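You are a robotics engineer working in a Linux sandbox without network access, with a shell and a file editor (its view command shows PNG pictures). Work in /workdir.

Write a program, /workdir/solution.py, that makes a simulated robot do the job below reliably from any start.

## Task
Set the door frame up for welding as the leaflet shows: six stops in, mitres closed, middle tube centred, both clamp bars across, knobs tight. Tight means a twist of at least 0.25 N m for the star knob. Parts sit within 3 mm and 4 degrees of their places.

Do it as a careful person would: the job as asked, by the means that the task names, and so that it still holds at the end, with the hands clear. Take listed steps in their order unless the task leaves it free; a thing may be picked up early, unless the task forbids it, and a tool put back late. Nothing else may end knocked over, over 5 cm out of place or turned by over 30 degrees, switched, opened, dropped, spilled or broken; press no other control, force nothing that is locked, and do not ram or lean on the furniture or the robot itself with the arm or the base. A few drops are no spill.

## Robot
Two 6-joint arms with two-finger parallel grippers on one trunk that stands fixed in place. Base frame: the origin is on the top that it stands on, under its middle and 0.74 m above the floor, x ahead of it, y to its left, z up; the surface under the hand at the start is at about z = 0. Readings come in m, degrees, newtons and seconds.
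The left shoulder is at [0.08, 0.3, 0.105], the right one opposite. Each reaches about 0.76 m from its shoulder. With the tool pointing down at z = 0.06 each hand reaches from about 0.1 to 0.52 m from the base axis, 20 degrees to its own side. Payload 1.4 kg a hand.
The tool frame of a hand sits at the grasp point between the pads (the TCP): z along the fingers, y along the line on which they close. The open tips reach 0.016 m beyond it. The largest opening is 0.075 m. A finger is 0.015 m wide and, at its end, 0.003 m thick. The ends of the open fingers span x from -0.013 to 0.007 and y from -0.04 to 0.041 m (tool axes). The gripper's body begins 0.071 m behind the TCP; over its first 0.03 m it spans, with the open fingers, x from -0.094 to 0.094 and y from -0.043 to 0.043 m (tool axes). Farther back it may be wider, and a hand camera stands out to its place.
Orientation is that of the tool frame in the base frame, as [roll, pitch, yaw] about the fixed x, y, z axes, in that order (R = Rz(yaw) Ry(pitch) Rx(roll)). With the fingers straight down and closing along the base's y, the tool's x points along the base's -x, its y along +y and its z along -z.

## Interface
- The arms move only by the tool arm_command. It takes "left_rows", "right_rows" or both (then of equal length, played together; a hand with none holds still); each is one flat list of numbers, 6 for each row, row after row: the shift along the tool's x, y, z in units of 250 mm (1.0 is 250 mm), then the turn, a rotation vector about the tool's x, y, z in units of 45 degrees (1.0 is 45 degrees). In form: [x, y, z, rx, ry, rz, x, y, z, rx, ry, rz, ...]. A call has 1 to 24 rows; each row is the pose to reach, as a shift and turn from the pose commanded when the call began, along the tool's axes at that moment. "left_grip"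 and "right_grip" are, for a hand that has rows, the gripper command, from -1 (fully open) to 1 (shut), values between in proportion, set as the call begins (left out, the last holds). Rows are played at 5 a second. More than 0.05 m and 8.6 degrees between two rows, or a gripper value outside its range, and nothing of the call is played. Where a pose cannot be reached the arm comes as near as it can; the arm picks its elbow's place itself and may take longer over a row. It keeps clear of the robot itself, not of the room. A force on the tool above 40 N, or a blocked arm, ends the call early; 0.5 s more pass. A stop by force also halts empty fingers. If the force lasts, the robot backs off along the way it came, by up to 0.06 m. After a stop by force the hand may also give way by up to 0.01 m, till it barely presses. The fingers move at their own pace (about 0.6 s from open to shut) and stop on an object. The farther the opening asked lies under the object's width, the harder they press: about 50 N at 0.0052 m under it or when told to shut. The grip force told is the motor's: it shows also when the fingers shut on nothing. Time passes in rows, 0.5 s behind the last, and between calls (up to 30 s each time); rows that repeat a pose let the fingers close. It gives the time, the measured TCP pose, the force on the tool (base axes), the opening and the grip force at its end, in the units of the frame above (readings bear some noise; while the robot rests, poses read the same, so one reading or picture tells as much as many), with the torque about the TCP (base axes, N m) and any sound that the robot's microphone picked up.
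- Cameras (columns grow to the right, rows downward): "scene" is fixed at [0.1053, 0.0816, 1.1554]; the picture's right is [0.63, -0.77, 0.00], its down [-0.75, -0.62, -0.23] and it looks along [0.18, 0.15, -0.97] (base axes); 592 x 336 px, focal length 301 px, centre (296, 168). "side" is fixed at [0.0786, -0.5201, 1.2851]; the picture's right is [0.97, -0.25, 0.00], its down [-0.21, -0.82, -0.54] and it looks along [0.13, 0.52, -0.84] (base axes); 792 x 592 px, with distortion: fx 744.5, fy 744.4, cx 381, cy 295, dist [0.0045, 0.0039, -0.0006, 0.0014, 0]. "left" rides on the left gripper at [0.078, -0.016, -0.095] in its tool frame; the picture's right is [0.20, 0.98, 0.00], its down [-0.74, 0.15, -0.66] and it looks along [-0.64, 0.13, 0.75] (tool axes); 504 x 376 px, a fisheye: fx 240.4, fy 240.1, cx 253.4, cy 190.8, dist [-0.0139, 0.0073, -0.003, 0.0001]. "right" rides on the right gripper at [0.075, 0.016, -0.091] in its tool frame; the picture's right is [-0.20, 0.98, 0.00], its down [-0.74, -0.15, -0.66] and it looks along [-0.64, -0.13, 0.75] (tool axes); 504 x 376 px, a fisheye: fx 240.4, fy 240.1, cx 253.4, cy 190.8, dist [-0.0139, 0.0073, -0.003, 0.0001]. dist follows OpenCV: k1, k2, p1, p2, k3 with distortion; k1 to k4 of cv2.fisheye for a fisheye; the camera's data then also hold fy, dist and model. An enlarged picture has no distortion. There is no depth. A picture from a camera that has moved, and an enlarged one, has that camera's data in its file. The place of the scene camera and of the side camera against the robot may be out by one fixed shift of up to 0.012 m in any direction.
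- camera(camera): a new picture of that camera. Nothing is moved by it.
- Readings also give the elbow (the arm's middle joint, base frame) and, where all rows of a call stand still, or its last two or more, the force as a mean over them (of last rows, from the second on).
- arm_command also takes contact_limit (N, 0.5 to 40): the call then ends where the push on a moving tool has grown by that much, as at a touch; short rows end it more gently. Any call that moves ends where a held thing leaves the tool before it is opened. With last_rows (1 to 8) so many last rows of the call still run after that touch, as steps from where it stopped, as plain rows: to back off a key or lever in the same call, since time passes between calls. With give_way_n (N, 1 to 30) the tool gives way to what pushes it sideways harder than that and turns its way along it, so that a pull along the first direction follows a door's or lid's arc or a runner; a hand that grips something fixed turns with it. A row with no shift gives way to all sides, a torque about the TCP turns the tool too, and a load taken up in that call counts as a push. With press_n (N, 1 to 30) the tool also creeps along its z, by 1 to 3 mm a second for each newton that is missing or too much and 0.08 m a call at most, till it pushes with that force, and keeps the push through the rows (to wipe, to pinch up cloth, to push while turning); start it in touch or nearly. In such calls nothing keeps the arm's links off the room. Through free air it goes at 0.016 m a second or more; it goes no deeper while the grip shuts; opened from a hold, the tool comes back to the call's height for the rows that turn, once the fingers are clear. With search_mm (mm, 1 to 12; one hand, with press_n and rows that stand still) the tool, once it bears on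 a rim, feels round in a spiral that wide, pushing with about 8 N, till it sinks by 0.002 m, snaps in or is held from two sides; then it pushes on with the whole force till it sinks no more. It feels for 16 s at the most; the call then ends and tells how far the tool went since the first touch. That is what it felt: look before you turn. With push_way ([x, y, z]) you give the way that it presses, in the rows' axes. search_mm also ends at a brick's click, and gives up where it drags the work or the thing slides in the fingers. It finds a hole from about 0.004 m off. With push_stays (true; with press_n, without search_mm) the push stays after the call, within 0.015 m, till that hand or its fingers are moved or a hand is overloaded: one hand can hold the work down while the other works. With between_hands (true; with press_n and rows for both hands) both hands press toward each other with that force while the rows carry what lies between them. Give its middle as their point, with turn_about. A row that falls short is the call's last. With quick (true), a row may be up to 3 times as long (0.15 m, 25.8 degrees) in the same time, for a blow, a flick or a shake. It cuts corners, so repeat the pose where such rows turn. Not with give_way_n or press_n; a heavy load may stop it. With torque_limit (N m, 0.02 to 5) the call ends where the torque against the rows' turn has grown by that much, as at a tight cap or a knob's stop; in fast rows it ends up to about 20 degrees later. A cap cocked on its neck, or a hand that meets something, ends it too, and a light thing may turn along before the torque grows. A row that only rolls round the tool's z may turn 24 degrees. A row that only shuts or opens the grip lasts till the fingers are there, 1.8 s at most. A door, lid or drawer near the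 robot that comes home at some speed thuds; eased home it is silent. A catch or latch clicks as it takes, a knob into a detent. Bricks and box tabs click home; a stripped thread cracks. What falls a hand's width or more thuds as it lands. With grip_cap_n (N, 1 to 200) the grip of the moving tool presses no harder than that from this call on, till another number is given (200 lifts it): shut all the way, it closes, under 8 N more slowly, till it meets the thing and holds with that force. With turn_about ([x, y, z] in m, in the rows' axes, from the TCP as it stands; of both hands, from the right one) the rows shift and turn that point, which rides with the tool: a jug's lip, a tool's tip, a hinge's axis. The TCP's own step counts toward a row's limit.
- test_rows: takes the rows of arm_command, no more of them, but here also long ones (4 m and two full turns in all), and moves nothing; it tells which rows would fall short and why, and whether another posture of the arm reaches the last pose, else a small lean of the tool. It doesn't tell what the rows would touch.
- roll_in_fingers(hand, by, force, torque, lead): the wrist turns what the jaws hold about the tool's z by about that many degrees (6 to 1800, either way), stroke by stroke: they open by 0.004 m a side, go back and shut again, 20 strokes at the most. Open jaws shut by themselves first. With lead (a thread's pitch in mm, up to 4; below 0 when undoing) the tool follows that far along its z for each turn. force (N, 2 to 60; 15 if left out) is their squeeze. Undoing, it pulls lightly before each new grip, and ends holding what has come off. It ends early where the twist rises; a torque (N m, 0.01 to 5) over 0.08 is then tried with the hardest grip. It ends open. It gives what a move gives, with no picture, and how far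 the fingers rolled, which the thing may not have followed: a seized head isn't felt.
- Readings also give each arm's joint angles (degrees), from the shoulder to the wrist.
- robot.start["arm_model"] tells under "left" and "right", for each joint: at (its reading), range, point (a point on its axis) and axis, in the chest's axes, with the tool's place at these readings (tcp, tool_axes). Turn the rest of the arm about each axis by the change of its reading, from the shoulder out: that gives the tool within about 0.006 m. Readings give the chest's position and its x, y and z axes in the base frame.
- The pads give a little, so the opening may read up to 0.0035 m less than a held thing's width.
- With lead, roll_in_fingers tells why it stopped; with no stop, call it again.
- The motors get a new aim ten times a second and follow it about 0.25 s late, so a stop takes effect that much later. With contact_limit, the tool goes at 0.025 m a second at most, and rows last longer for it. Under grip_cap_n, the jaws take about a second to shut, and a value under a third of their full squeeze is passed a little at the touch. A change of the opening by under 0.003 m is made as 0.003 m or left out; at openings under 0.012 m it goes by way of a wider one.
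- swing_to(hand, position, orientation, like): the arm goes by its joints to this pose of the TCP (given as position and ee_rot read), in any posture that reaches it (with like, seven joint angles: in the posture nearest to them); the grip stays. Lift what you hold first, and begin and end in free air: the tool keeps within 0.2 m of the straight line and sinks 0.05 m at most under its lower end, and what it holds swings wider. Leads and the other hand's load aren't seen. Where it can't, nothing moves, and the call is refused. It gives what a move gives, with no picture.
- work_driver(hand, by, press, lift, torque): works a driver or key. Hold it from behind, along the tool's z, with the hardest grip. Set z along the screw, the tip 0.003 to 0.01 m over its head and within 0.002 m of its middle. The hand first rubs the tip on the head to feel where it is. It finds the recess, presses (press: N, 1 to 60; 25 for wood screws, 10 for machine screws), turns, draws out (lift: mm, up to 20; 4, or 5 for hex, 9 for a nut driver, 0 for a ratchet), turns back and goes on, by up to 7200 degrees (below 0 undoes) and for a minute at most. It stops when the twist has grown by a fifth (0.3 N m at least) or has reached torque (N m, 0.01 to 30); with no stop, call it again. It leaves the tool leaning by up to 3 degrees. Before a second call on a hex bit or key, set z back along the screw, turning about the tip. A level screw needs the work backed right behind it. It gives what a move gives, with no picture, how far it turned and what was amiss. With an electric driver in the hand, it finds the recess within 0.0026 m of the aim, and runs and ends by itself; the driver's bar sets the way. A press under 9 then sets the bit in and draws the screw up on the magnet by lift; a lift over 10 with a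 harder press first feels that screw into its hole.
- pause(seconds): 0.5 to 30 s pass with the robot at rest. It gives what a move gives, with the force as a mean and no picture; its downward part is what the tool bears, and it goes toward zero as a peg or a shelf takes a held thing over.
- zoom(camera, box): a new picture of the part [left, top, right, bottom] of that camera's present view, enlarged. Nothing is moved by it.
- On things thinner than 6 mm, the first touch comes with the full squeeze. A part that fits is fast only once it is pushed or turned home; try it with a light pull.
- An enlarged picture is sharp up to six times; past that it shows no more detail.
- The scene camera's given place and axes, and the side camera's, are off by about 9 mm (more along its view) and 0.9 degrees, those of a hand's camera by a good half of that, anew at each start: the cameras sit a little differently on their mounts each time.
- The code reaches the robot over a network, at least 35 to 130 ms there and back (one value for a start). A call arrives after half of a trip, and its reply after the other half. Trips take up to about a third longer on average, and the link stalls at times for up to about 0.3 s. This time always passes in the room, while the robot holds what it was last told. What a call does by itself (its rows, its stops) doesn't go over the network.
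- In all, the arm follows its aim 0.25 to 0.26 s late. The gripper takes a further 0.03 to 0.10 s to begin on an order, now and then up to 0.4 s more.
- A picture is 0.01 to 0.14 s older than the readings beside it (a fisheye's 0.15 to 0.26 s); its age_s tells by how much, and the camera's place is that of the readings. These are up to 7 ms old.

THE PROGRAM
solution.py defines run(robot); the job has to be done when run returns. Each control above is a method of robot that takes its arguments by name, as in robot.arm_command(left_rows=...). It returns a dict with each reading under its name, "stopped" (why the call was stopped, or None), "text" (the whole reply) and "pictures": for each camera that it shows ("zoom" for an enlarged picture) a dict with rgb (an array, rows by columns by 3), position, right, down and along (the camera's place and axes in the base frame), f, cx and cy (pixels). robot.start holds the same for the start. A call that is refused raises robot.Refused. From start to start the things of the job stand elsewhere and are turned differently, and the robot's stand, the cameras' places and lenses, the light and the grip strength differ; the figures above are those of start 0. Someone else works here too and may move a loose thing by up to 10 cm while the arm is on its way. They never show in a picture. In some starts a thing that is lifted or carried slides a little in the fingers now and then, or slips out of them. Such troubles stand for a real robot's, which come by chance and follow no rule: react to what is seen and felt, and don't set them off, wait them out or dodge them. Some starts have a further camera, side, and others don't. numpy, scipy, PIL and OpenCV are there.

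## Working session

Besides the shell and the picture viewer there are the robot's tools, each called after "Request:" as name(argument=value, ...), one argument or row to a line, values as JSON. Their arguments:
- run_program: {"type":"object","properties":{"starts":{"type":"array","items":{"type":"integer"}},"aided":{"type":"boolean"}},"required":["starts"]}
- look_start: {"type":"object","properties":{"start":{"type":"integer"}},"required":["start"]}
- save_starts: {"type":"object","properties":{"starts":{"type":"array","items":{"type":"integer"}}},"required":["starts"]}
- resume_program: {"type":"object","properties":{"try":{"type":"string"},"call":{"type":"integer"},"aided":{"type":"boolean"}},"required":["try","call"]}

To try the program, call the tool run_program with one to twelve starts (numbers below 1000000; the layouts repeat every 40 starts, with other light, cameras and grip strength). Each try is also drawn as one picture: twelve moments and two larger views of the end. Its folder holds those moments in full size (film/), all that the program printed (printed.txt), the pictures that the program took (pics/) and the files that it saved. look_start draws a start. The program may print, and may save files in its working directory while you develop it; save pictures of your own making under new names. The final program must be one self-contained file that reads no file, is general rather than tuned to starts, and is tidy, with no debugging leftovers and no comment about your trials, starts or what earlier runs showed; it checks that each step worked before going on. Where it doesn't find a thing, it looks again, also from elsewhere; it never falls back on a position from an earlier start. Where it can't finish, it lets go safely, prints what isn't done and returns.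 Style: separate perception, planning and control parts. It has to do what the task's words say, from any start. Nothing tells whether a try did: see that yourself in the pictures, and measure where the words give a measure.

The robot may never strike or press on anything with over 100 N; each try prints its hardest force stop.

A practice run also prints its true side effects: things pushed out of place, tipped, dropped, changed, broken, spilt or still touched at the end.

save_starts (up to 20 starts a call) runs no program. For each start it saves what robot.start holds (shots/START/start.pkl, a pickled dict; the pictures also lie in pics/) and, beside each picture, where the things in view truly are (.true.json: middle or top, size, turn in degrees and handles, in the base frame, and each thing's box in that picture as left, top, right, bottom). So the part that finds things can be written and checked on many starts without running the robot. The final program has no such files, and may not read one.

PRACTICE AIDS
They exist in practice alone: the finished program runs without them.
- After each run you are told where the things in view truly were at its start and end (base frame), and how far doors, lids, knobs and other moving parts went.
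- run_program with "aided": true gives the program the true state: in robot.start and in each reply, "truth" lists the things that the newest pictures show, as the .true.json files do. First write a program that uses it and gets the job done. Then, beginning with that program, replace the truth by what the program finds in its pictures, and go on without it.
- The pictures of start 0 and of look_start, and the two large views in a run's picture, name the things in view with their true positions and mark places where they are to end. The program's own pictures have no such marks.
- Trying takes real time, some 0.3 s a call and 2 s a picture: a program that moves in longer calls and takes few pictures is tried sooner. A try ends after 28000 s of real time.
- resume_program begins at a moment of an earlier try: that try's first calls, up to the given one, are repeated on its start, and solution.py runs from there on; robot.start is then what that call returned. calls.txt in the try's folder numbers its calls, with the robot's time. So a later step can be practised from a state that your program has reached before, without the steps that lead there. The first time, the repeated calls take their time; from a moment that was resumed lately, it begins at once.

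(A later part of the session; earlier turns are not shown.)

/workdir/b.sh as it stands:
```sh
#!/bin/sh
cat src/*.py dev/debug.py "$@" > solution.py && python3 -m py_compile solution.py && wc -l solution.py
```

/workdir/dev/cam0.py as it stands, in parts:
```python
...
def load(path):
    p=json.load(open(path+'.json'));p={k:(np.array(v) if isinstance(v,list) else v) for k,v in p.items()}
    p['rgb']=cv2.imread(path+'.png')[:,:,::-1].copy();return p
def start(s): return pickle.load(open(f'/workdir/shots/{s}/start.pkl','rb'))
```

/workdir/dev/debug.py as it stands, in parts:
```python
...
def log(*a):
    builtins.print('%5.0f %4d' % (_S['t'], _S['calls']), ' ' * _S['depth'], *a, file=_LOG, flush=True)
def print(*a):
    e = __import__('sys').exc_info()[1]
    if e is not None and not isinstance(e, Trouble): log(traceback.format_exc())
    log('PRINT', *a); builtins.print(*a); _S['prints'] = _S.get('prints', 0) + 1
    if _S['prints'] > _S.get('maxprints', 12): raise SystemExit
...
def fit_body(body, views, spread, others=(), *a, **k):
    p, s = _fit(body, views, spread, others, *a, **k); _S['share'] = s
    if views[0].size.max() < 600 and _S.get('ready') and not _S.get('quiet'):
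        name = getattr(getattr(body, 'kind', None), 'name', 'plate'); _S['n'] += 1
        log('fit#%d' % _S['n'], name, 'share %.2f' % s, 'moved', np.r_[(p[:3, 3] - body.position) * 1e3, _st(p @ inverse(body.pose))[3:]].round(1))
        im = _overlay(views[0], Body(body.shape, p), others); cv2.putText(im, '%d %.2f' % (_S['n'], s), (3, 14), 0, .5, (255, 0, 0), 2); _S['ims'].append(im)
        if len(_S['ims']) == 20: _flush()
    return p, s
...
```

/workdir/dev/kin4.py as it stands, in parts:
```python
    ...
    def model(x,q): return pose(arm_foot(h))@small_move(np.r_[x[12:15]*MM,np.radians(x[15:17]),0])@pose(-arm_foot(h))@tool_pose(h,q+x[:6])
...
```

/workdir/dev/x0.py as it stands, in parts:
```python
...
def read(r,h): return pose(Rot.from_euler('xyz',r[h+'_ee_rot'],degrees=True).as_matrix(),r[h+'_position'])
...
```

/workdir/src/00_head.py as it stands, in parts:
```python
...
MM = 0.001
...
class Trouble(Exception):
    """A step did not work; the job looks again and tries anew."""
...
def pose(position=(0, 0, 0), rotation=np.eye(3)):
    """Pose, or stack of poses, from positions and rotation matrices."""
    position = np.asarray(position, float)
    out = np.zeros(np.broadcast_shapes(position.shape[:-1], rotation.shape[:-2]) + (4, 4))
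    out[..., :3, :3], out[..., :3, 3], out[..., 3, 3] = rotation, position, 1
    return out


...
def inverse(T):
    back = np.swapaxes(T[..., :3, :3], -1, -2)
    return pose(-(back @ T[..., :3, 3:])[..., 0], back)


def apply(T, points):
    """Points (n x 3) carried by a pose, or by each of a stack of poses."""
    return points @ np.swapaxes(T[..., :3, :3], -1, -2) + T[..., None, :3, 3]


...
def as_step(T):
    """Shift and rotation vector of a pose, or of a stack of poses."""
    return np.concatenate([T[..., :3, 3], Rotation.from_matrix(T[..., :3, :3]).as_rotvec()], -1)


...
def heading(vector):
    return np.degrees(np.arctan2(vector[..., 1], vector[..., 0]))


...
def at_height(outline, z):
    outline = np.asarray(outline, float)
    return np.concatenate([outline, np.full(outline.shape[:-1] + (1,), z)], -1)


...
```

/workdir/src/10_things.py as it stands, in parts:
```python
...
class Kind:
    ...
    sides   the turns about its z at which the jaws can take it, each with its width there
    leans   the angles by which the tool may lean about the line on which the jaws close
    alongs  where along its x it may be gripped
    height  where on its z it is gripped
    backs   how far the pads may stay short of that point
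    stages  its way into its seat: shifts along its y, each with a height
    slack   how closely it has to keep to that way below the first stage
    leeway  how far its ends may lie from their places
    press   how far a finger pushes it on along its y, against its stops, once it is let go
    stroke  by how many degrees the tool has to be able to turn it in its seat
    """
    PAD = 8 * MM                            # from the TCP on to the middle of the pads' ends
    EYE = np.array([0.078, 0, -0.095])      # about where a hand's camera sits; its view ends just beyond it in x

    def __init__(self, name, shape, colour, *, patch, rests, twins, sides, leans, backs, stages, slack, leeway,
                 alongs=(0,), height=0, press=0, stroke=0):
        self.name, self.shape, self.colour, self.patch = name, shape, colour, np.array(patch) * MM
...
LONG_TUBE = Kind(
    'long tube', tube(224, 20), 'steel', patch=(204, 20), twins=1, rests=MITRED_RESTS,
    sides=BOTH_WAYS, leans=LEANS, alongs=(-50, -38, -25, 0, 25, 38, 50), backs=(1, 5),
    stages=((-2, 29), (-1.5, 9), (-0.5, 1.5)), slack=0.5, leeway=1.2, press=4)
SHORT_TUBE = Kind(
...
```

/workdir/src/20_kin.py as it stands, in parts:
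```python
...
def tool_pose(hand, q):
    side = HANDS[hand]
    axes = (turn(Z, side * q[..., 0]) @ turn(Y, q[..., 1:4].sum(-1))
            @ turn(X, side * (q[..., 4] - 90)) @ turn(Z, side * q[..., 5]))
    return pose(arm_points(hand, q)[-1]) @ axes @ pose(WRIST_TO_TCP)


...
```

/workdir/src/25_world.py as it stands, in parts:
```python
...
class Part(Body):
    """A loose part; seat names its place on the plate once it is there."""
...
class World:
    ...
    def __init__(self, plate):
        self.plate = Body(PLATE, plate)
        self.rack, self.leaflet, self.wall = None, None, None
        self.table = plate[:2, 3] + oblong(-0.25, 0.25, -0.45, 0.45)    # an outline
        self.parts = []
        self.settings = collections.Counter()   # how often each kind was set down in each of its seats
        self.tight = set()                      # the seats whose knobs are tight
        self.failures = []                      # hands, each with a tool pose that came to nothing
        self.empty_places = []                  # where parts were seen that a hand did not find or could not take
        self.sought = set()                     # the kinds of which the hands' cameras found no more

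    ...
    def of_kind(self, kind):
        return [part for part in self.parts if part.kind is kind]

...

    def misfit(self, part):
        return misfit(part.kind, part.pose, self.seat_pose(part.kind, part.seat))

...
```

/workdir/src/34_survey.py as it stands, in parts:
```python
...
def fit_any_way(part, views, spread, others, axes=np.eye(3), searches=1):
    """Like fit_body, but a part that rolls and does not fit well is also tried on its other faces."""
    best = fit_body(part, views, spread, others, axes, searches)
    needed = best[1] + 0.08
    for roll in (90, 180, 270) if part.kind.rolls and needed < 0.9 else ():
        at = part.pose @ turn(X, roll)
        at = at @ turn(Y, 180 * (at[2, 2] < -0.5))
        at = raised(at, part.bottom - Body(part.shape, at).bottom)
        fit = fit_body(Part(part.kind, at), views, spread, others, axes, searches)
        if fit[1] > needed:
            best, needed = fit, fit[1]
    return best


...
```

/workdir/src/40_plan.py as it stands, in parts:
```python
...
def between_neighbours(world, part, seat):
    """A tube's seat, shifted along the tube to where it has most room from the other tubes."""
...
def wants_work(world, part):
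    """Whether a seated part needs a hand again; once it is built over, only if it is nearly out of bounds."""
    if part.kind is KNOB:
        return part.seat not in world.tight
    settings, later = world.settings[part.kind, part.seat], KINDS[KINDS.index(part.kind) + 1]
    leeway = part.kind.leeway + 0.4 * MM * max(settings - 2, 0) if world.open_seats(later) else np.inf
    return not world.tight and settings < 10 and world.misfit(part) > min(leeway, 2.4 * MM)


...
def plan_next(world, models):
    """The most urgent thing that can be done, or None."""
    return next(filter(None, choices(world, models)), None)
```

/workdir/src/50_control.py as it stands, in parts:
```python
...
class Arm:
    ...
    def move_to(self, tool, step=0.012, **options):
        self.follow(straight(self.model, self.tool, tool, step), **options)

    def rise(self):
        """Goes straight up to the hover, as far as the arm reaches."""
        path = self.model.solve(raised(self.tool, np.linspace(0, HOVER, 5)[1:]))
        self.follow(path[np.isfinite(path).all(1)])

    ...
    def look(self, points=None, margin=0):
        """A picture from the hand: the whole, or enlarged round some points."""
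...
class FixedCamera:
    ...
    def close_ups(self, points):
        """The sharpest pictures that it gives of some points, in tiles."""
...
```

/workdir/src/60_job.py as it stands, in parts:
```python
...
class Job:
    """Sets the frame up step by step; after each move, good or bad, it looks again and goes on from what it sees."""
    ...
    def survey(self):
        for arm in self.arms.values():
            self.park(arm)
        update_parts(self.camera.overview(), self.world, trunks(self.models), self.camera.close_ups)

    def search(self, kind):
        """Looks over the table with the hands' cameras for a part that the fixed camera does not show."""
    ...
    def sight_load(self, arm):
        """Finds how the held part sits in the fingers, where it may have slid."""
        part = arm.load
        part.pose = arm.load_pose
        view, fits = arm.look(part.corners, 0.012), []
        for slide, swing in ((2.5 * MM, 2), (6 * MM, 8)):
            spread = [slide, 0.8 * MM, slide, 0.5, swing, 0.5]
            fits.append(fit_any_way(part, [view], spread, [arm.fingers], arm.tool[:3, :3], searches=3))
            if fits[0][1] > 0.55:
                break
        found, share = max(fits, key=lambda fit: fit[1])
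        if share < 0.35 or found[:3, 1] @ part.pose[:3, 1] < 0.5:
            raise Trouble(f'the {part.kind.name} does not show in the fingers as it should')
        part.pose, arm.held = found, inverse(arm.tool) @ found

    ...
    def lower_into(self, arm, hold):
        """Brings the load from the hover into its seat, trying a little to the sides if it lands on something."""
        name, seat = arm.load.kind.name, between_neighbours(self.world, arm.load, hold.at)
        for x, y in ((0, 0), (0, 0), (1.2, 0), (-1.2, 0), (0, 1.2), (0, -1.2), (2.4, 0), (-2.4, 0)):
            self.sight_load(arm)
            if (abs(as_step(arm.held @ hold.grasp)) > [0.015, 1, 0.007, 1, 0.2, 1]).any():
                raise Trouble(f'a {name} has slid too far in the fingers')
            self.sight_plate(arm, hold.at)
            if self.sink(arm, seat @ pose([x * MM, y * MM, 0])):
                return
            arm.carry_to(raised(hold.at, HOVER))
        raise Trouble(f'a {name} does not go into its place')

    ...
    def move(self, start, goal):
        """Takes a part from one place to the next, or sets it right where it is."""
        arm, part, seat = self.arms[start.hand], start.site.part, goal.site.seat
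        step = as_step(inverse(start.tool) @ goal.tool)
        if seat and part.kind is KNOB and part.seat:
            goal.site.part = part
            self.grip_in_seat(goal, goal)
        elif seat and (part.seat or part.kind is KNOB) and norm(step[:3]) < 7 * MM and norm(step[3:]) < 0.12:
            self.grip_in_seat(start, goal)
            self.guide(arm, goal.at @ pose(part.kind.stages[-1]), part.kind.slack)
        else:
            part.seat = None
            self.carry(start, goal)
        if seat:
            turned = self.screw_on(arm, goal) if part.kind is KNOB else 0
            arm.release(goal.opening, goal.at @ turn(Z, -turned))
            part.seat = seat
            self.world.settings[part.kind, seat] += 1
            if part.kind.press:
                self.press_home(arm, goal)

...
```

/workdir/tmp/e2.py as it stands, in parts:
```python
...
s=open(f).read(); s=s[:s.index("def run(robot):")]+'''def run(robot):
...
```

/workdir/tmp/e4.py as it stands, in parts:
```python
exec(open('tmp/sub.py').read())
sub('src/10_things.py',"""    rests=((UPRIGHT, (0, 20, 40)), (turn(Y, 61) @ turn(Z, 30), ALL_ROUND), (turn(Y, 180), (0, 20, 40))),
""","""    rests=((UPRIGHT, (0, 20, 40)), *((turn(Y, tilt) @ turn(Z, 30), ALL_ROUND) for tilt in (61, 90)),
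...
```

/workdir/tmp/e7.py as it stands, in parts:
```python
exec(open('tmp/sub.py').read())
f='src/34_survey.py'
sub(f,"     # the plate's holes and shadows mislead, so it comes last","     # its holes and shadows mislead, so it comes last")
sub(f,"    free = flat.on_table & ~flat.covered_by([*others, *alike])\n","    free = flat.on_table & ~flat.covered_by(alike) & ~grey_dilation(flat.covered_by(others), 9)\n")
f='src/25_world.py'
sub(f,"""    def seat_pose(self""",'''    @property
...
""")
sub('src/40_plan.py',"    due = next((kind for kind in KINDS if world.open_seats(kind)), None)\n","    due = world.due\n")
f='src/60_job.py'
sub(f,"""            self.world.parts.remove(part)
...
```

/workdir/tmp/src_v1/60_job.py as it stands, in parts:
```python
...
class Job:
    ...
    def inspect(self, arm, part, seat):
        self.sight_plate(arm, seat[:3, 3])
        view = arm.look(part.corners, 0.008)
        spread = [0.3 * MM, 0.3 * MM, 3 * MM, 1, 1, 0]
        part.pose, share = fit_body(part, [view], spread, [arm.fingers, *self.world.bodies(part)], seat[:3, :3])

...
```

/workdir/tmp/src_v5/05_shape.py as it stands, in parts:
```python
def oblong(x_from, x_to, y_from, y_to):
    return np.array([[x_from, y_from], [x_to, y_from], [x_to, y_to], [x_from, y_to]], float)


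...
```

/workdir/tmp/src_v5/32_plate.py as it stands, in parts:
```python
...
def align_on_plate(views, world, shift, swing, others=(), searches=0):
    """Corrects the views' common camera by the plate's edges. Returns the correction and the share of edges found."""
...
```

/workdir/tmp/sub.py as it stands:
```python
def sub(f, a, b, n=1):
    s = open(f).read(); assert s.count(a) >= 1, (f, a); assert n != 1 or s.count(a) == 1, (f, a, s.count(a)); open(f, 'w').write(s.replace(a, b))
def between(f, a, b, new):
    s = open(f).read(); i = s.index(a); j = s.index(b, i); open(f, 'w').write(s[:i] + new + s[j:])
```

```bash
cd /workdir && cat > tmp/press.py <<'EOF'
import glob,re,numpy as np
rows=[]
for f in sorted(glob.glob('runs/039_*/log.txt')+glob.glob('runs/040_*/log.txt')):
    L=open(f).read().split('\n')
    for i,l in enumerate(L):
        m=re.search(r'==> (\w+) long tube (row \d) at .* lean (\d+) gap (\d+)',l)
        if not m: continue
        j=i+1
        while j<len(L) and 'survey ->' not in L[j]: j+=1
        seg=L[i:j]
        if any('PRINT' in s for s in seg) or j>=len(L): continue
        mv=[s for s in seg if 'move_to ->' in s][-2:]
        st=[s for s in seg if 'settle ->' in s][-1]
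        g=lambda s:[float(x) for x in re.search(r'err \[([^\]]*)\]',s).group(1).split()]
        F=lambda s:eval(s.split(' F ')[1])
        sg=1 if m.group(2)=='row 4' else -1
        lon=[[float(x) for x in t.split('|')[0].split()] for t in re.findall(r'lon\(([^)]*)\)',L[j])]
        lon=[t for t in lon if t[0]*sg>0]
        if not lon: continue
        rows.append((f[5:-8],m.group(1),m.group(2),int(m.group(3)),int(m.group(4)),'regrip' if any('grip_in_seat' in s for s in seg) else 'carry',round(g(st)[0]*sg,1),round(g(mv[0])[0]*sg,1),round(g(mv[0])[1],1),round(F(mv[0])[0]*sg,1),round(lon[0][0]*sg,1),lon[0][1],lon[0][2]))
for r in sorted(rows,key=lambda r:(r[2],r[10])): print(*r)
EOF
python3 tmp/press.py
```

```text
039_start48 left row 1 10 16 carry -0.4 -5.5 -0.2 -3.0 51.8 2.4 0.3
040_start54 left row 1 0 16 carry -0.0 -5.0 0.6 -2.9 51.8 0.3 0.2
039_start41 left row 1 0 16 carry 0.1 -3.8 1.2 -3.7 51.9 -0.7 0.1
039_start47 left row 1 20 16 carry 0.3 -4.0 -0.6 -4.0 52.2 0.0 0.2
039_start50 left row 1 0 16 regrip 0.6 -3.6 0.7 -4.4 52.2 0.5 0.1
040_start51 left row 1 30 16 regrip 0.5 -1.7 1.5 -3.9 52.2 0.2 -0.1
040_start51 left row 1 10 16 carry -0.1 -3.6 1.8 -2.7 52.3 0.6 0.3
040_start52 left row 1 10 16 carry 1.0 -3.6 0.1 -3.6 52.3 1.2 0.3
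040_start87 left row 1 20 16 carry -0.1 -3.3 0.1 -3.2 52.3 -0.2 -0.1
039_start41 left row 1 0 16 regrip -0.1 -3.0 1.3 -3.0 52.4 -0.3 0.1
039_start114 left row 1 0 16 carry 0.1 -3.9 -0.5 -3.4 52.6 -1.2 0.3
039_start49 left row 1 20 16 carry -0.2 -5.4 -0.1 -4.0 52.7 2.6 -0.4
040_start58 left row 1 10 16 carry -0.0 -4.8 -0.7 -4.1 52.7 1.8 0.3
040_start61 left row 1 0 16 carry -0.2 -4.6 1.1 -3.0 52.7 -0.9 0.3
040_start61 left row 1 0 16 regrip 0.3 -4.2 -1.0 -3.5 52.7 0.0 0.3
039_start50 left row 1 20 16 carry 0.4 -2.7 1.0 -4.5 52.8 3.5 0.1
039_start77 left row 1 10 16 carry 0.8 -1.5 -1.7 -4.8 52.8 -5.6 -0.0
040_start51 left row 1 0 16 regrip 0.4 -3.6 -1.4 -3.3 52.8 -0.3 0.3
040_start57 left row 1 0 16 regrip -0.3 -3.1 -0.1 -3.4 52.8 0.2 0.2
039_start45 left row 1 0 16 carry 0.6 -3.1 0.7 -4.2 52.9 0.3 0.0
039_start74 left row 1 0 16 carry 0.0 -4.3 0.4 -3.0 52.9 0.4 0.2
039_start77 left row 1 0 16 regrip 0.5 -3.8 -0.4 -3.2 52.9 -0.2 -0.0
040_start53 left row 1 0 16 carry 0.5 -3.1 0.3 -4.2 53.0 -0.6 0.1
040_start54 right row 1 0 16 regrip -0.0 -4.2 -0.5 -4.5 53.0 0.2 -0.0
040_start52 right row 1 0 16 regrip 0.0 -3.5 -0.9 -3.7 53.1 0.6 0.0
040_start55 left row 1 0 16 regrip -0.1 -4.7 -0.9 -3.3 53.1 -0.4 0.2
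040_start56 left row 1 10 16 carry 0.6 -3.8 1.6 -4.0 53.1 0.5 0.0
040_start60 left row 1 0 16 carry 0.2 -3.1 1.2 -3.7 53.1 0.7 0.1
040_start60 left row 1 0 16 regrip 0.6 -3.1 0.6 -3.3 53.1 0.5 0.0
039_start46 right row 1 0 16 carry 0.0 -1.9 -0.9 -4.8 53.2 1.1 0.0
039_start46 right row 1 0 16 regrip 0.7 -3.0 -1.2 -4.7 53.2 -0.3 0.0
039_start79 left row 1 0 16 carry 0.1 -3.7 1.0 -3.4 53.2 -1.0 0.2
040_start55 left row 1 0 16 carry 0.2 -3.4 0.8 -4.4 53.2 -0.9 0.2
040_start57 left row 1 10 16 carry 0.2 -2.8 -0.6 -3.7 53.2 -0.9 0.0
039_start114 right row 1 0 16 regrip -0.1 -3.3 -0.4 -5.0 53.3 -0.5 0.0
039_start46 right row 1 0 16 regrip 0.2 -2.1 -1.3 -4.5 53.3 0.2 0.0
039_start48 right row 1 0 16 regrip 0.2 -4.6 -0.3 -4.1 53.3 0.2 0.0
039_start49 right row 1 0 16 regrip 0.4 -3.5 0.9 -3.7 53.3 0.3 -0.1
039_start74 right row 1 0 16 regrip 0.2 -3.7 -0.4 -3.0 53.3 0.4 0.1
040_start58 left row 1 0 16 regrip -0.1 -2.6 0.0 -3.2 53.3 -0.2 -0.0
040_start59 left row 1 0 16 carry -0.1 -5.1 -1.6 -4.9 53.3 -0.3 0.1
039_start40 left row 1 10 16 carry -0.3 -1.7 2.3 -4.0 53.5 0.9 -0.0
039_start40 left row 1 0 16 regrip 0.1 -2.3 -0.2 -4.4 53.5 -1.3 0.0
039_start40 left row 1 0 16 regrip 0.8 -3.3 0.0 -4.7 53.6 0.6 0.0
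039_start74 right row 4 0 16 regrip -1.3 -2.7 1.3 -3.3 50.9 0.4 0.9
040_start52 right row 4 10 16 regrip 0.1 -3.3 3.7 -5.5 51.6 -0.4 1.1
040_start52 right row 4 10 16 regrip -0.2 -3.7 4.1 -5.3 51.6 -0.1 0.4
039_start74 left row 4 10 16 carry -0.6 -4.3 -2.0 -4.5 51.7 2.2 1.1
040_start52 right row 4 0 16 carry -1.7 -3.1 3.6 -5.7 51.7 -2.3 1.1
039_start46 right row 4 0 16 regrip -0.3 -3.6 0.4 -4.4 52.0 -0.3 -0.5
039_start46 right row 4 0 16 regrip -0.4 -3.4 0.4 -3.9 52.0 -0.3 -0.6
040_start52 right row 4 10 16 regrip -0.2 -4.2 2.9 -4.7 52.0 -0.7 0.8
040_start57 left row 4 10 16 regrip -0.7 -3.7 -1.7 -5.0 52.0 0.2 -0.1
040_start61 left row 4 0 16 regrip -0.3 -3.9 -2.6 -5.1 52.0 0.3 -1.1
040_start61 left row 4 0 16 regrip -0.3 -4.5 -3.4 -4.7 52.1 -0.4 -0.7
039_start46 right row 4 0 16 regrip -0.3 -3.4 0.7 -3.7 52.2 -0.5 -0.5
039_start46 right row 4 10 16 carry 0.1 -4.3 0.4 -4.1 52.3 0.2 -0.4
039_start49 left row 4 30 16 carry 0.0 -3.3 -5.3 -6.5 52.3 0.7 0.0
039_start74 right row 4 0 16 regrip -0.0 -3.3 1.0 -4.6 52.5 0.4 0.6
039_start41 left row 4 10 16 carry -0.3 -3.4 -1.7 -6.0 52.6 0.3 -0.5
039_start74 right row 4 0 16 regrip 0.1 -3.2 0.3 -3.1 52.7 0.4 0.5
040_start54 left row 4 10 16 carry -0.3 -5.3 -2.5 -5.3 52.7 -0.2 -0.3
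040_start61 left row 4 0 16 carry 0.1 -3.9 -2.6 -5.6 52.8 1.4 -0.4
040_start61 left row 4 0 16 regrip -0.5 -3.5 -3.9 -5.4 52.8 -0.3 -0.7
039_start48 left row 4 10 16 carry 0.4 -3.3 -4.4 -5.6 52.9 0.3 -0.1
040_start53 left row 4 0 16 carry -0.0 -3.0 -1.2 -4.1 52.9 -0.3 -0.0
040_start58 left row 4 0 16 carry -0.0 -3.5 -1.1 -5.1 52.9 0.2 -0.1
039_start114 left row 4 10 16 carry 0.4 -4.2 -1.0 -3.5 53.0 -0.4 -0.1
039_start40 left row 4 0 16 carry 0.6 -5.0 -0.6 -4.8 53.0 1.0 -0.0
039_start79 left row 4 0 16 regrip 0.1 -3.2 -3.7 -4.5 53.0 0.4 -0.4
040_start60 left row 4 0 16 carry -0.6 -3.5 -0.9 -5.1 53.0 0.6 0.1
039_start49 right row 4 0 16 regrip 0.2 -3.6 1.4 -4.7 53.1 0.1 -0.0
039_start77 left row 4 10 16 carry -0.1 -3.0 -0.7 -6.1 53.1 -0.5 -0.1
040_start55 left row 4 0 16 carry 0.4 -4.0 -1.7 -6.4 53.1 0.1 -0.0
040_start57 left row 4 20 16 carry -0.1 -2.3 -1.5 -4.1 53.1 1.5 0.0
040_start59 left row 4 0 16 carry -0.1 -4.3 -2.4 -5.4 53.1 -0.1 0.0
039_start47 left row 4 0 16 carry 0.1 -3.9 -2.5 -4.9 53.2 -0.5 -0.1
039_start50 left row 4 0 16 carry -0.1 -3.1 -1.0 -4.5 53.2 -0.5 0.1
040_start51 left row 4 0 16 regrip 0.4 -2.9 -0.4 -5.2 53.2 0.3 -0.2
040_start56 left row 4 0 16 carry -0.4 -3.6 -2.6 -5.2 53.2 -0.1 -0.1
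039_start79 left row 4 0 16 carry 0.0 -3.8 -2.6 -5.6 53.3 1.2 -0.1
040_start87 left row 4 0 16 carry -0.1 -3.7 -2.2 -4.7 53.3 -0.6 0.0
039_start45 left row 4 0 16 carry 0.5 -3.8 -1.4 -4.2 53.4 -0.2 0.1
040_start51 left row 4 0 16 carry 0.2 -4.9 -1.5 -6.0 53.4 -1.1 -0.1
```

```bash
cd /workdir && cat src/*.py > tmp/plain.py && cat > tmp/press2.py <<'EOF'
import glob,re,numpy as np,sys
sys.path.insert(0,'tmp'); import plain as P
rows=[]
for f in sorted(glob.glob('runs/03[5-9]_*/log.txt')+glob.glob('runs/040_*/log.txt')):
    L=open(f).read().split('\n')
    for i,l in enumerate(L):
        m=re.search(r'==> (\w+) long tube (row \d) at \[([^\]]*)\] lean (\d+) gap (\d+) q \[([^\]]*)\]',l)
        if not m: continue
        j=i+1
        while j<len(L) and 'survey ->' not in L[j]: j+=1
        seg=L[i:j]
        if any('PRINT' in s for s in seg) or j>=len(L): continue
        at=np.array(m.group(3).split(),float);q=np.array(m.group(6).split(),float)
        T=P.tool_pose(m.group(1),q)
        c=P.apply(T,np.array([[-0.006,0,0.004]]))[0]*1e3
        sg=1 if m.group(2)=='row 4' else -1
        lon=[[float(x) for x in t.split('|')[0].split()] for t in re.findall(r'lon\(([^)]*)\)',L[j])]
        lon=[t for t in lon if t[0]*sg>0]
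        if not lon: continue
        rows.append((abs(c[1]-at[1]),lon[0][0]*sg,abs(lon[0][2]),sg,abs(lon[0][1])))
R=np.array(rows)
for sg in (-1,1):
  for a,b in ((0,15),(15,30),(30,42),(42,52),(52,80)):
    s=R[(R[:,0]>=a)&(R[:,0]<b)&(R[:,3]==sg)]
    if len(s): print(sg,a,b,len(s),'x mean %.2f  <52.3: %d  yaw mean %.2f >0.45: %d'%(s[:,1].mean(),(s[:,1]<52.3).sum(),s[:,2].mean(),(s[:,2]>.45).sum()))
EOF
python3 tmp/press2.py
```

```text
-1 0 15 33 x mean 53.00  <52.3: 3  yaw mean 0.10 >0.45: 0
-1 15 30 30 x mean 52.75  <52.3: 4  yaw mean 0.13 >0.45: 1
-1 30 42 5 x mean 52.48  <52.3: 2  yaw mean 0.18 >0.45: 0
-1 42 52 1 x mean 52.70  <52.3: 0  yaw mean 0.40 >0.45: 0
1 0 15 30 x mean 52.77  <52.3: 7  yaw mean 0.23 >0.45: 6
1 15 30 36 x mean 52.47  <52.3: 14  yaw mean 0.42 >0.45: 15
1 42 52 1 x mean 52.90  <52.3: 0  yaw mean 0.10 >0.45: 0
1 52 80 1 x mean 52.30  <52.3: 0  yaw mean 0.00 >0.45: 0
```

```bash
cd /workdir && cat r.sh; sed -n 120,175p dev/debug.py; ls dev; ls runs/040_start52/ck_* | tr '\n' ' '
```

```text
#!/bin/sh
# r.sh RUNDIR CALL [script with def _body(job, extra)]
python3 - "$@" > tmp/resume.py <<'PY'
import sys,base64
print('_BLOB = %r' % base64.b64encode(open('%s/ck_%s.pkl' % (sys.argv[1], sys.argv[2]), 'rb').read()))
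print(open(sys.argv[3]).read() if len(sys.argv) > 3 else 'def _body(job, extra): job.work()')
print('def _resume(robot): _body(*_restore(robot, _BLOB, %s))' % sys.argv[2])
PY
./b.sh tmp/resume.py
def _permits(self, path, f=Arm.permits):
    r = f(self, path); c = _S.setdefault('perm', [0, 0]); c[int(r)] += 1; return r
Arm.permits = _permits
_pn = plan_next
def plan_next(*a):
    _S['perm'] = [0, 0]; t0 = time.process_time(); r = _pn(*a)
    if sum(_S['perm']) or time.process_time() - t0 > 3: log('planned, search refused/ok', _S['perm'], 'cpu %.0f' % (time.process_time() - t0))
    return r
_wrap(Job, 'search', before=lambda s, k: k.name)
_TN = dict(zip((k for k, _ in STEPS), ('round stop', 'long frame tube', 'short frame tube', 'middle tube', 'clamp bar', 'star knob')))
def _versus(job, part, T):
    if not _S.get('truth'): return ''
    P = job.world.plate; true_plate = np.r_[(P.position[:2] / .05).round() * .05, PLATE_TOP]; L = inverse(P.pose) @ T
    c = [(norm(t['centre'] - true_plate - L[:3, 3]), t) for t in _S['truth'] if t['name'] == _TN[part.kind]]
    if not c: return ''
    t = min(c, key=lambda e: e[0])[1]; d = t['centre'] - true_plate - L[:3, 3]
    return d * 1e3, (t['yaw'] - heading(L[:3, 0]) + 45) % 90 - 45, L
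def _guided(job, r, arm, at, slack):
    v = _versus(job, arm.load, arm.load_pose)
    if not v: return ''
    Rt = (inverse(job.world.plate.pose) @ arm.tool)[:3, :3]
    return 'TRUTH %s %s true-believed %s yaw %.1f tool %s at %s lean %d' % (arm.hand, arm.load.kind.name.replace(' ', '_'), v[0].round(1), v[1], (v[0] @ Rt).round(1), (v[2][:3, 3] * 1e3).round(1), angle_between(arm.tool[:3, 2], -Z))
_wrap(Job, 'guide', after=_guided)
_co = TableMap.colour_of
def _colour_of(self, part, *a):
    c = _co(self, part, *a); _S.setdefault('seatc', []).append('%s%.0f/%.0f' % (part.kind.name[0], 100 * _S['share'], 100 * c)); return c
TableMap.colour_of = _colour_of
_up = update_parts
def update_parts(*a):
    _S.update(quiet=1, seatc=[]); _up(*a); _S['quiet'] = 0; log('seats', *_S['seatc'])
_cal = calibrate
def calibrate(model, sightings, rest):
    e = _cal(model, sightings, rest); log('calibrate', model.hand, len(sightings), '%.2f' % e, model.zero, model.foot[:3, 3] * 1e3); return e
class _Robot:
    def __init__(self, r): self._r = r
    def __getattr__(self, n):
        v = getattr(self._r, n)
        if n in ('start', 'Refused'): return v
        def g(*a, **k):
            _S['calls'] += 1; r = v(*a, **k)
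            if r.get('pictures'): _S['truth'] = r.get('truth'); _S['pic'] = r['pictures']
            return r
        return g
_run = run
def run(robot):
    t0 = time.time()
    try: globals().get('_resume', _run)(_Robot(robot))
    except SystemExit: log('exit')
    except Exception: log(traceback.format_exc()); builtins.print(traceback.format_exc()[-600:])
    log('END real %.0f cpu %.0f' % (time.time() - t0, time.process_time())); _flush(); pickle.dump(_DATA, open('moves.pkl', 'wb'))
bias.py
cam0.py
debug.py
dims.py
drop.py
e1.py
e2.py
e3.py
e4.py
e5.py
e6.py
e7.py
e8.py
fin.py
first.py
k1.py
kin.py
kin2.py
kin3.py
kin4.py
kin5.py
kin6.py
lib.py
mc.py
mc2.py
n1.py
n1a.py
n1b.py
n1c.py
n2.py
n2a.py
old_control.py
pl.py
reg.py
rl.py
tdims.py
tfit.py
tplan.py
tsurvey.py
x0.py
x1.py
x2.py
zst.py
runs/040_start52/ck_1046.pkl runs/040_start52/ck_118.pkl runs/040_start52/ck_1206.pkl runs/040_start52/ck_1250.pkl runs/040_start52/ck_1309.pkl runs/040_start52/ck_1460.pkl runs/040_start52/ck_156.pkl runs/040_start52/ck_1602.pkl runs/040_start52/ck_1639.pkl runs/040_start52/ck_1669.pkl runs/040_start52/ck_1705.pkl runs/040_start52/ck_1773.pkl runs/040_start52/ck_1821.pkl runs/040_start52/ck_1866.pkl runs/040_start52/ck_1888.pkl runs/040_start52/ck_2042.pkl runs/040_start52/ck_2066.pkl runs/040_start52/ck_207.pkl runs/040_start52/ck_2221.pkl runs/040_start52/ck_243.pkl runs/040_start52/ck_271.pkl runs/040_start52/ck_361.pkl runs/040_start52/ck_398.pkl runs/040_start52/ck_445.pkl runs/040_start52/ck_519.pkl runs/040_start52/ck_605.pkl runs/040_start52/ck_700.pkl runs/040_start52/ck_751.pkl runs/040_start52/ck_793.pkl runs/040_start52/ck_880.pkl runs/040_start52/ck_935.pkl runs/040_start52/ck_990.pkl 
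```

```bash
cd /workdir && cat > tmp/x_press.py <<'EOF'
def _measure(job, arm, hold, tag):
    part = hold.site.part
    view = arm.look(apply(job.world.plate.pose, at_height(oblong(-.1, .1, -.15, .15), 0)))
    cv2.imwrite('p_%s.png' % tag, view.rgb[:, :, ::-1])
    _S['quiet'] = 1
    fix, s0 = align_on_plate([view], job.world, 2.5 * MM, .5, [arm.fingers], 1)
    p, s = fit_body(Part(part.kind, hold.at), [view], [2 * MM, 2 * MM, 0, 0, 0, 1.5], [arm.fingers], hold.at[:3, :3])
    tool = inverse(job.world.plate.pose) @ view.camera @ inverse(arm.model.mount)
    L = inverse(job.world.plate.pose) @ p
    big = job.camera.close_ups(apply(job.world.plate.pose, at_height(oblong(0.02, 0.09, -0.13, 0.13), 0.015)))
    for i, v in enumerate(big): cv2.imwrite('s_%s_%d.png' % (tag, i), v.rgb[:, :, ::-1])
    _S['quiet'] = 0
    log('MEAS', tag, 'tube', (L[:2, 3] * 1e3).round(1), 'yaw %.1f' % (heading(L[:3, 0]) + 90), 'shares %.2f %.2f' % (s0, s), 'tool seen', (tool[:3, 3] * 1e3).round(1), 'model', ((inverse(job.world.plate.pose) @ arm.tool)[:3, 3] * 1e3).round(1), 'cmd-read', (arm.command - arm.read).round(2))
def _press(self, arm, hold):
    tool = arm.tool
    _measure(self, arm, hold, 'released')
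    for more in (4, 7, 10):
        arm.move_to(pose((8 + more) * MM * hold.at[:3, 1]) @ tool, 3 * MM, free=False)
        _measure(self, arm, hold, 'press%d' % more)
        arm.move_to(tool)
        _measure(self, arm, hold, 'back%d' % more)
Job.press_home = _press
def _body(job, extra):
    action = plan_next(job.world, job.models)
    job.move(*action); job.arms[action[0].hand].rise(); job.survey()
EOF
./r.sh runs/040_start52 990 tmp/x_press.py
```

```text
2521 solution.py
```

Request:
resume_program(
  try="runs/040_start52",
  call=990,
)

```text
start 52: the program ran to its end; ended at 1297 s after 85 calls; force stops 0; side effects: none; picture: runs/041_start52/film.png
truly, at the start (base frame, m): round stop middle [0.297, -0.251, 0.021], turned 163.0 degrees; round stop middle [0.18, -0.129, 0.021], turned 132.0 degrees; round stop middle [0.214, 0.008, 0.021], turned 92.0 degrees; round stop middle [0.134, -0.192, 0.012], turned -62.0 degrees; round stop middle [0.195, -0.262, 0.021], turned -92.0 degrees; round stop middle [0.143, -0.373, 0.021], turned 157.0 degrees; long frame tube middle [0.516, 0.24, 0.01], turned 82.0 degrees; long frame tube middle [0.43, 0.263, 0.01], turned -104.0 degrees; short frame tube middle [0.32, 0.207, 0.01], turned -78.0 degrees; short frame tube middle [0.198, 0.215, 0.01], turned -27.0 degrees; middle tube middle [0.178, -0.065, 0.01], turned 162.0 degrees; clamp bar middle [0.518, -0.272, 0.006], turned -98.0 degrees; clamp bar middle [0.486, -0.368, 0.006], turned 138.0 degrees; star knob middle [0.263, -0.434, 0.015], turned -61.0 degrees; star knob middle [0.5, -0.202, 0.015], turned 46.0 degrees; door frame leaflet middle [0.666, 0.01, 0.133], turned -88.0 degrees
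truly, at the end (base frame, m): round stop middle [0.425, -0.125, 0.03], turned -123.0 degrees; round stop middle [0.275, -0.125, 0.03], turned 88.0 degrees; round stop middle [0.275, 0.025, 0.03], turned 61.0 degrees; round stop middle [0.375, 0.075, 0.03], turned 101.0 degrees; round stop middle [0.425, 0.025, 0.03], turned 124.0 degrees; round stop middle [0.325, -0.175, 0.03], turned -173.0 degrees; long frame tube middle [0.403, -0.05, 0.034], turned 90.0 degrees; long frame tube middle [0.297, -0.05, 0.034], turned -90.0 degrees; short frame tube middle [0.32, 0.207, 0.01], turned -78.0 degrees; short frame tube middle [0.198, 0.215, 0.01], turned -27.0 degrees; middle tube middle [0.178, -0.065, 0.01], turned 162.0 degrees; clamp bar middle [0.518, -0.272, 0.006], turned -98.0 degrees; clamp bar middle [0.486, -0.368, 0.006], turned 138.0 degrees; star knob middle [0.263, -0.434, 0.015], turned -61.0 degrees; star knob middle [0.5, -0.202, 0.015], turned 46.0 degrees
```

```bash
cd /workdir && grep -E "MEAS|move_to|survey| move " runs/041_start52/log.txt | cut -c1-230; ls runs/041_start52 | tr '\n' ' '
```

```text
 1205  990  move right long tube None at [407. -52.  34.] lean 10 gap 16 q [ 35.  32.  79.  64.  83. -54.] ==> right long tube row 4 at [408. -51.  34.] lean 10 gap 16 q [ 35.  32.  79.  64.  83. -54.]
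 1218  996    move_to -> err [-1.1  0.6  1.5 -0.1  0.   0.2] F [4.6, 3.3, 0.3]
 1219  997    move_to -> err [-1.6  0.3 -1.1 -0.2  0.2  0.2] F [-0.9, -0.2, 1.3]
 1269 1041   MEAS released tube [51.  -0.2] yaw 0.3 shares 0.81 0.69 tool seen [ 52.2 -26.3  24.1] model [ 52.6 -26.5  24. ] cmd-read [ 0.03 -1.42 -0.15 -0.67 -0.56 -0.47]
 1271 1042   move_to -> err [-4.4  3.6  0.6 -0.3  0.3  0.5] F [-5.6, -2.2, -1.8]
 1271 1044   MEAS press4 tube [51.3 -0.2] yaw 0.3 shares 0.84 0.69 tool seen [ 59.6 -22.7  24.8] model [ 60.2 -22.9  24.6] cmd-read [-0.64  1.32 -1.15  0.73 -0.84 -0.88]
 1273 1045   move_to -> err [ 0.1 -0.3  0.8  0.1 -0.  -0.2] F [3.3, 2.7, 0.4]
 1273 1047   MEAS back4 tube [51.1 -0.1] yaw 0.4 shares 0.81 0.70 tool seen [ 52.2 -27.4  25.1] model [ 52.7 -26.8  24.8] cmd-read [ 0.22 -1.85  1.02 -1.45 -0.81  0.8 ]
 1276 1048   move_to -> err [-6.2  2.7  0.6  0.   0.6  0.7] F [-5.4, -2.5, -0.2]
 1276 1050   MEAS press7 tube [52.2 -0.3] yaw 0.8 shares 0.85 0.74 tool seen [ 60.9 -23.2  24.9] model [ 61.4 -23.8  24.6] cmd-read [-0.51  1.75 -1.8   0.85 -0.36 -0.54]
 1277 1051   move_to -> err [ 1.4 -1.2  0.7  0.3  0.1 -0.4] F [4.8, 2.1, 0.7]
 1277 1053   MEAS back7 tube [51.9 -0.3] yaw 1.0 shares 0.82 0.68 tool seen [ 53.6 -28.3  24.6] model [ 54.  -27.7  24.7] cmd-read [ 0.51 -1.96  1.22 -1.53  1.29  0.89]
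 1280 1054   move_to -> err [-7.7  2.3  0.  -0.6  0.9  0.1] F [-6.9, -2.2, 0.0]
 1280 1056   MEAS press10 tube [53.8  0. ] yaw -0.2 shares 0.82 0.75 tool seen [ 62.3 -24.   24.3] model [ 62.9 -24.2  24. ] cmd-read [-0.71  1.47 -1.51  0.35  0.83 -1.37]
 1282 1057   move_to -> err [ 1.2 -2.5  0.1  0.1 -0.  -0.6] F [4.7, 2.4, 0.7]
 1282 1059   MEAS back10 tube [53.7 -0. ] yaw -0.1 shares 0.81 0.66 tool seen [ 53.3 -29.7  24.7] model [ 53.7 -29.   24.2] cmd-read [ 0.51 -1.73  0.79 -1.23  0.83  0.68]
 1294 1075  survey -> n=15 new: short[201,212,10] short[323,205,10] middl[183,-68,10] clamp[525,-273,6] clamp[495,-369,6] stark[271,-436,14] stark[507,-203,14] seated: lon(-53.1 0.6 0.0|0.6) lon(53.5 0.1 0.1|0.8)
calls.txt ck_1075.pkl film film.png log.txt moves.pkl p_back10.png p_back4.png p_back7.png p_press10.png p_press4.png p_press7.png p_released.png pics printed.txt s_back10_0.png s_back4_0.png s_back7_0.png s_press10_0.png s_press4_0.png s_press7_0.png s_released_0.png sheet00.jpg solution.py 
```

```bash
cd /workdir && cp -r src tmp/src_v6 && python3 - <<'EOF'
exec(open('tmp/sub.py').read())
import inspect; print(inspect.getsource(sub) if False else open('tmp/sub.py').read())
EOF
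n=$(grep -n "does not show in the fingers" runs/040_start87/log.txt | head -1 | cut -d: -f1); sed -n "$((n-22)),$((n+8))p" runs/040_start87/log.txt | cut -c1-200
```

```text
def sub(f, a, b, n=1):
    s = open(f).read(); assert s.count(a) >= 1, (f, a); assert n != 1 or s.count(a) == 1, (f, a, s.count(a)); open(f, 'w').write(s.replace(a, b))
def between(f, a, b, new):
    s = open(f).read(); i = s.index(a); j = s.index(b, i); open(f, 'w').write(s[:i] + new + s[j:])

  963  731   fit#105 clamp bar share 0.28 moved [-2.5 -0.4 -1.2 -0.   0.6 -0.4]
  963  732   fit#106 plate share 0.74 moved [ 0.8  0.6  1.   0.  -0.1  0.1]
  963  732   sink 
  966  733    move_to -> err [-1.6  1.5 -0.5  0.2  0.7  0.5] F [2.7, -0.8, 0.1]
  972  739      fit#107 plate share 0.75 moved [ 0.4 -0.4 -0.2 -0.1  0.  -0. ]
  972  739     settle -> True err [-0.4  0.   0.1 -0.1 -0.3 -0. ] F [2.3, -0.4, 0.0]
  972  739    guide -> 
  974  740    move_to -> err [-1.6  0.5  7.3  0.   0.1 -0.1] F [-2.4, 0.9, 12.6]
  974  740   sink -> False
  975  741   move_to -> err [-0.9  0.1  0.9  0.1  0.3 -0.1] F [0.0, -0.3, -2.5]
  975  742   fit#108 clamp bar share 0.59 moved [ 1.2  0.2 -0.2 -0.  -0.6  0.2]
  975  742   fit#109 clamp bar share 0.28 moved [-1.8  0.3  2.9  0.  -1.9 -0.2]
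  975  742   fit#110 clamp bar share 0.89 moved [-8.1 -0.3  0.6 -0.1 -3.1 -0.5]
  975  742   fit#111 clamp bar share 0.29 moved [-1.8  0.3  2.9 -0.  -2.  -0.2]
  980  744   fit#112 clamp bar share 0.57 moved [ 0.2  0.1 -0.1 -0.1 -0.8  0.1]
  980  744   fit#113 clamp bar share 0.24 moved [-1.1  0.8  2.  -0.2 -1.1  0.1]
  980  744   fit#114 clamp bar share 0.87 moved [-8.   1.   0.9 -0.6 -3.  -0.5]
  980  744   fit#115 clamp bar share 0.24 moved [-1.2  0.7  2.1 -0.2 -1.1  0. ]
  982  745   move_to -> err [-0.2  5.3 -6.   0.8  0.9  0.4] F [5.2, -4.8, -1.1]
  984  746   settle -> True err [ 0.1  1.9 -0.7 -0.   0.1  0.2] F [1.3, -2.5, -1.9]
  986  747   move_to -> err [-0.7  2.2  4.3  0.3  0.1  0.4] F [0.7, -0.7, 7.5]
  988  748   set_opening -> 40.0 w 40.1
  988  748  PRINT Looking again: the clamp bar does not show in the fingers as it should.
 1002  753   anchor -> left [-0.04 -0.16  0.23 -0.07 -0.11 -0.04] None
 1002  765   seats s67/100 s71/100 s68/100 s60/100 s63/100 s59/100 l72/100 l78/100 s83/100 s80/100 m84/100
 1002  765  survey -> n=15 new: clamp[468,-72,6] stark[92,-92,14] seated: lon(-52.8 -0.5 0.1|0.6) lon(53.4 -0.6 0.1|0.9) sho(-0.7 101.0 -0.1|1.0) sho(-0.2 -102.8 -0.1|1.1) mid(0.6 -0.4 0.4|0.9)
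 1002  765  move right clamp bar None at [468. -72.   6.] lean 20 gap 16 q [ 32.  34.  82.  48. 102.  44.] ==> right clamp bar the right stud at [357.  96.  50.] lean 20 gap 16 q [ 57.  45.  54.  69. 
 1006  766   set_opening -> 40.0 w 39.9
 1016  770   fit#116 clamp bar share 0.70 moved [-2.4 -3.9 -9.2  0.   0.   0.2]
 1016  770   fit#117 clamp bar share 0.41 moved [-4.8  3.  -2.1  0.   0.   0.2]
 1016  770   fit#118 clamp bar share 0.70 moved [-2.4 -3.9 -9.1  0.   0.   0.2]
```

```bash
cd /workdir && python3 - <<'EOF'
exec(open('tmp/sub.py').read())
sub('src/10_things.py', 'leeway=1.2, press=4)', 'leeway=1.2, press=11)')
sub('src/10_things.py', "press   how far a finger pushes it on along its y, against its stops, once it is let go",
    "press   how far past it, along its y, a finger aims in order to push it against its stops once it is let go")
sub('src/34_survey.py', "for roll in (90, 180, 270) if part.kind.rolls and needed < 0.9 else ():",
    "for roll in range(90, 360 // len(part.kind.twins), 90) if part.kind.rolls and needed < 0.9 else ():")
between('src/60_job.py', "        view, fits = arm.look(part.corners, 0.012), []", "        if share < 0.35 or found",
"""        view = arm.look(part.corners, 0.012)
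        near, far = (fit_any_way(part, [view], [slide, 0.8 * MM, slide, 0.5, swing, 0.5], [arm.fingers],
                                 arm.tool[:3, :3], searches=3) for slide, swing in ((2.5 * MM, 2), (6 * MM, 8)))
        found, share = far if far[1] > near[1] + 0.05 else near
""")
sub('src/25_world.py', "        self.tight = set()                      # the seats whose knobs are tight\n",
    "        self.tight = set()                      # the seats whose knobs are tight\n"
    "        self.in_the_way = set()                 # seated parts that may have kept another from going in\n")
sub('src/25_world.py', "    def misfit(self, part):\n", '''    def note_jam(self, kind):
        """A tube that does not go in may be kept out by one that stands off its stops."""
        if kind.colour == 'steel':
            self.in_the_way = {part for part in self.of_kind(LONG_TUBE) if part.seat and self.misfit(part) > 0.7 * MM}

    def misfit(self, part):
''')
sub('src/60_job.py', """        raise Trouble(f'a {name} does not go into its place')""",
"""        self.world.note_jam(kind)
        raise Trouble(f'a {kind.name} does not go into its place')""")
sub('src/60_job.py', "name, seat = arm.load.kind.name, between_neighbours(", "kind, seat = arm.load.kind, between_neighbours(")
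sub('src/60_job.py', "raise Trouble(f'a {name} has slid too far", "raise Trouble(f'a {kind.name} has slid too far")
sub('src/60_job.py', "        step = as_step(inverse(start.tool) @ goal.tool)\n",
    "        step = as_step(inverse(start.tool) @ goal.tool)\n        self.world.in_the_way.discard(part)\n")
sub('src/40_plan.py', "    return not world.tight and settings < 10 and world.misfit(part) > min(leeway, 2.4 * MM)",
    "    astray = part in world.in_the_way or world.misfit(part) > min(leeway, 2.4 * MM)\n    return astray and not world.tight and settings < 10")
EOF
awk 'length>120{print FILENAME": "FNR}' src/*.py; ./b.sh; git diff --no-index --stat tmp/src_v6 src | tail -8
```

```text
2499 solution.pybash: git: command not found
```

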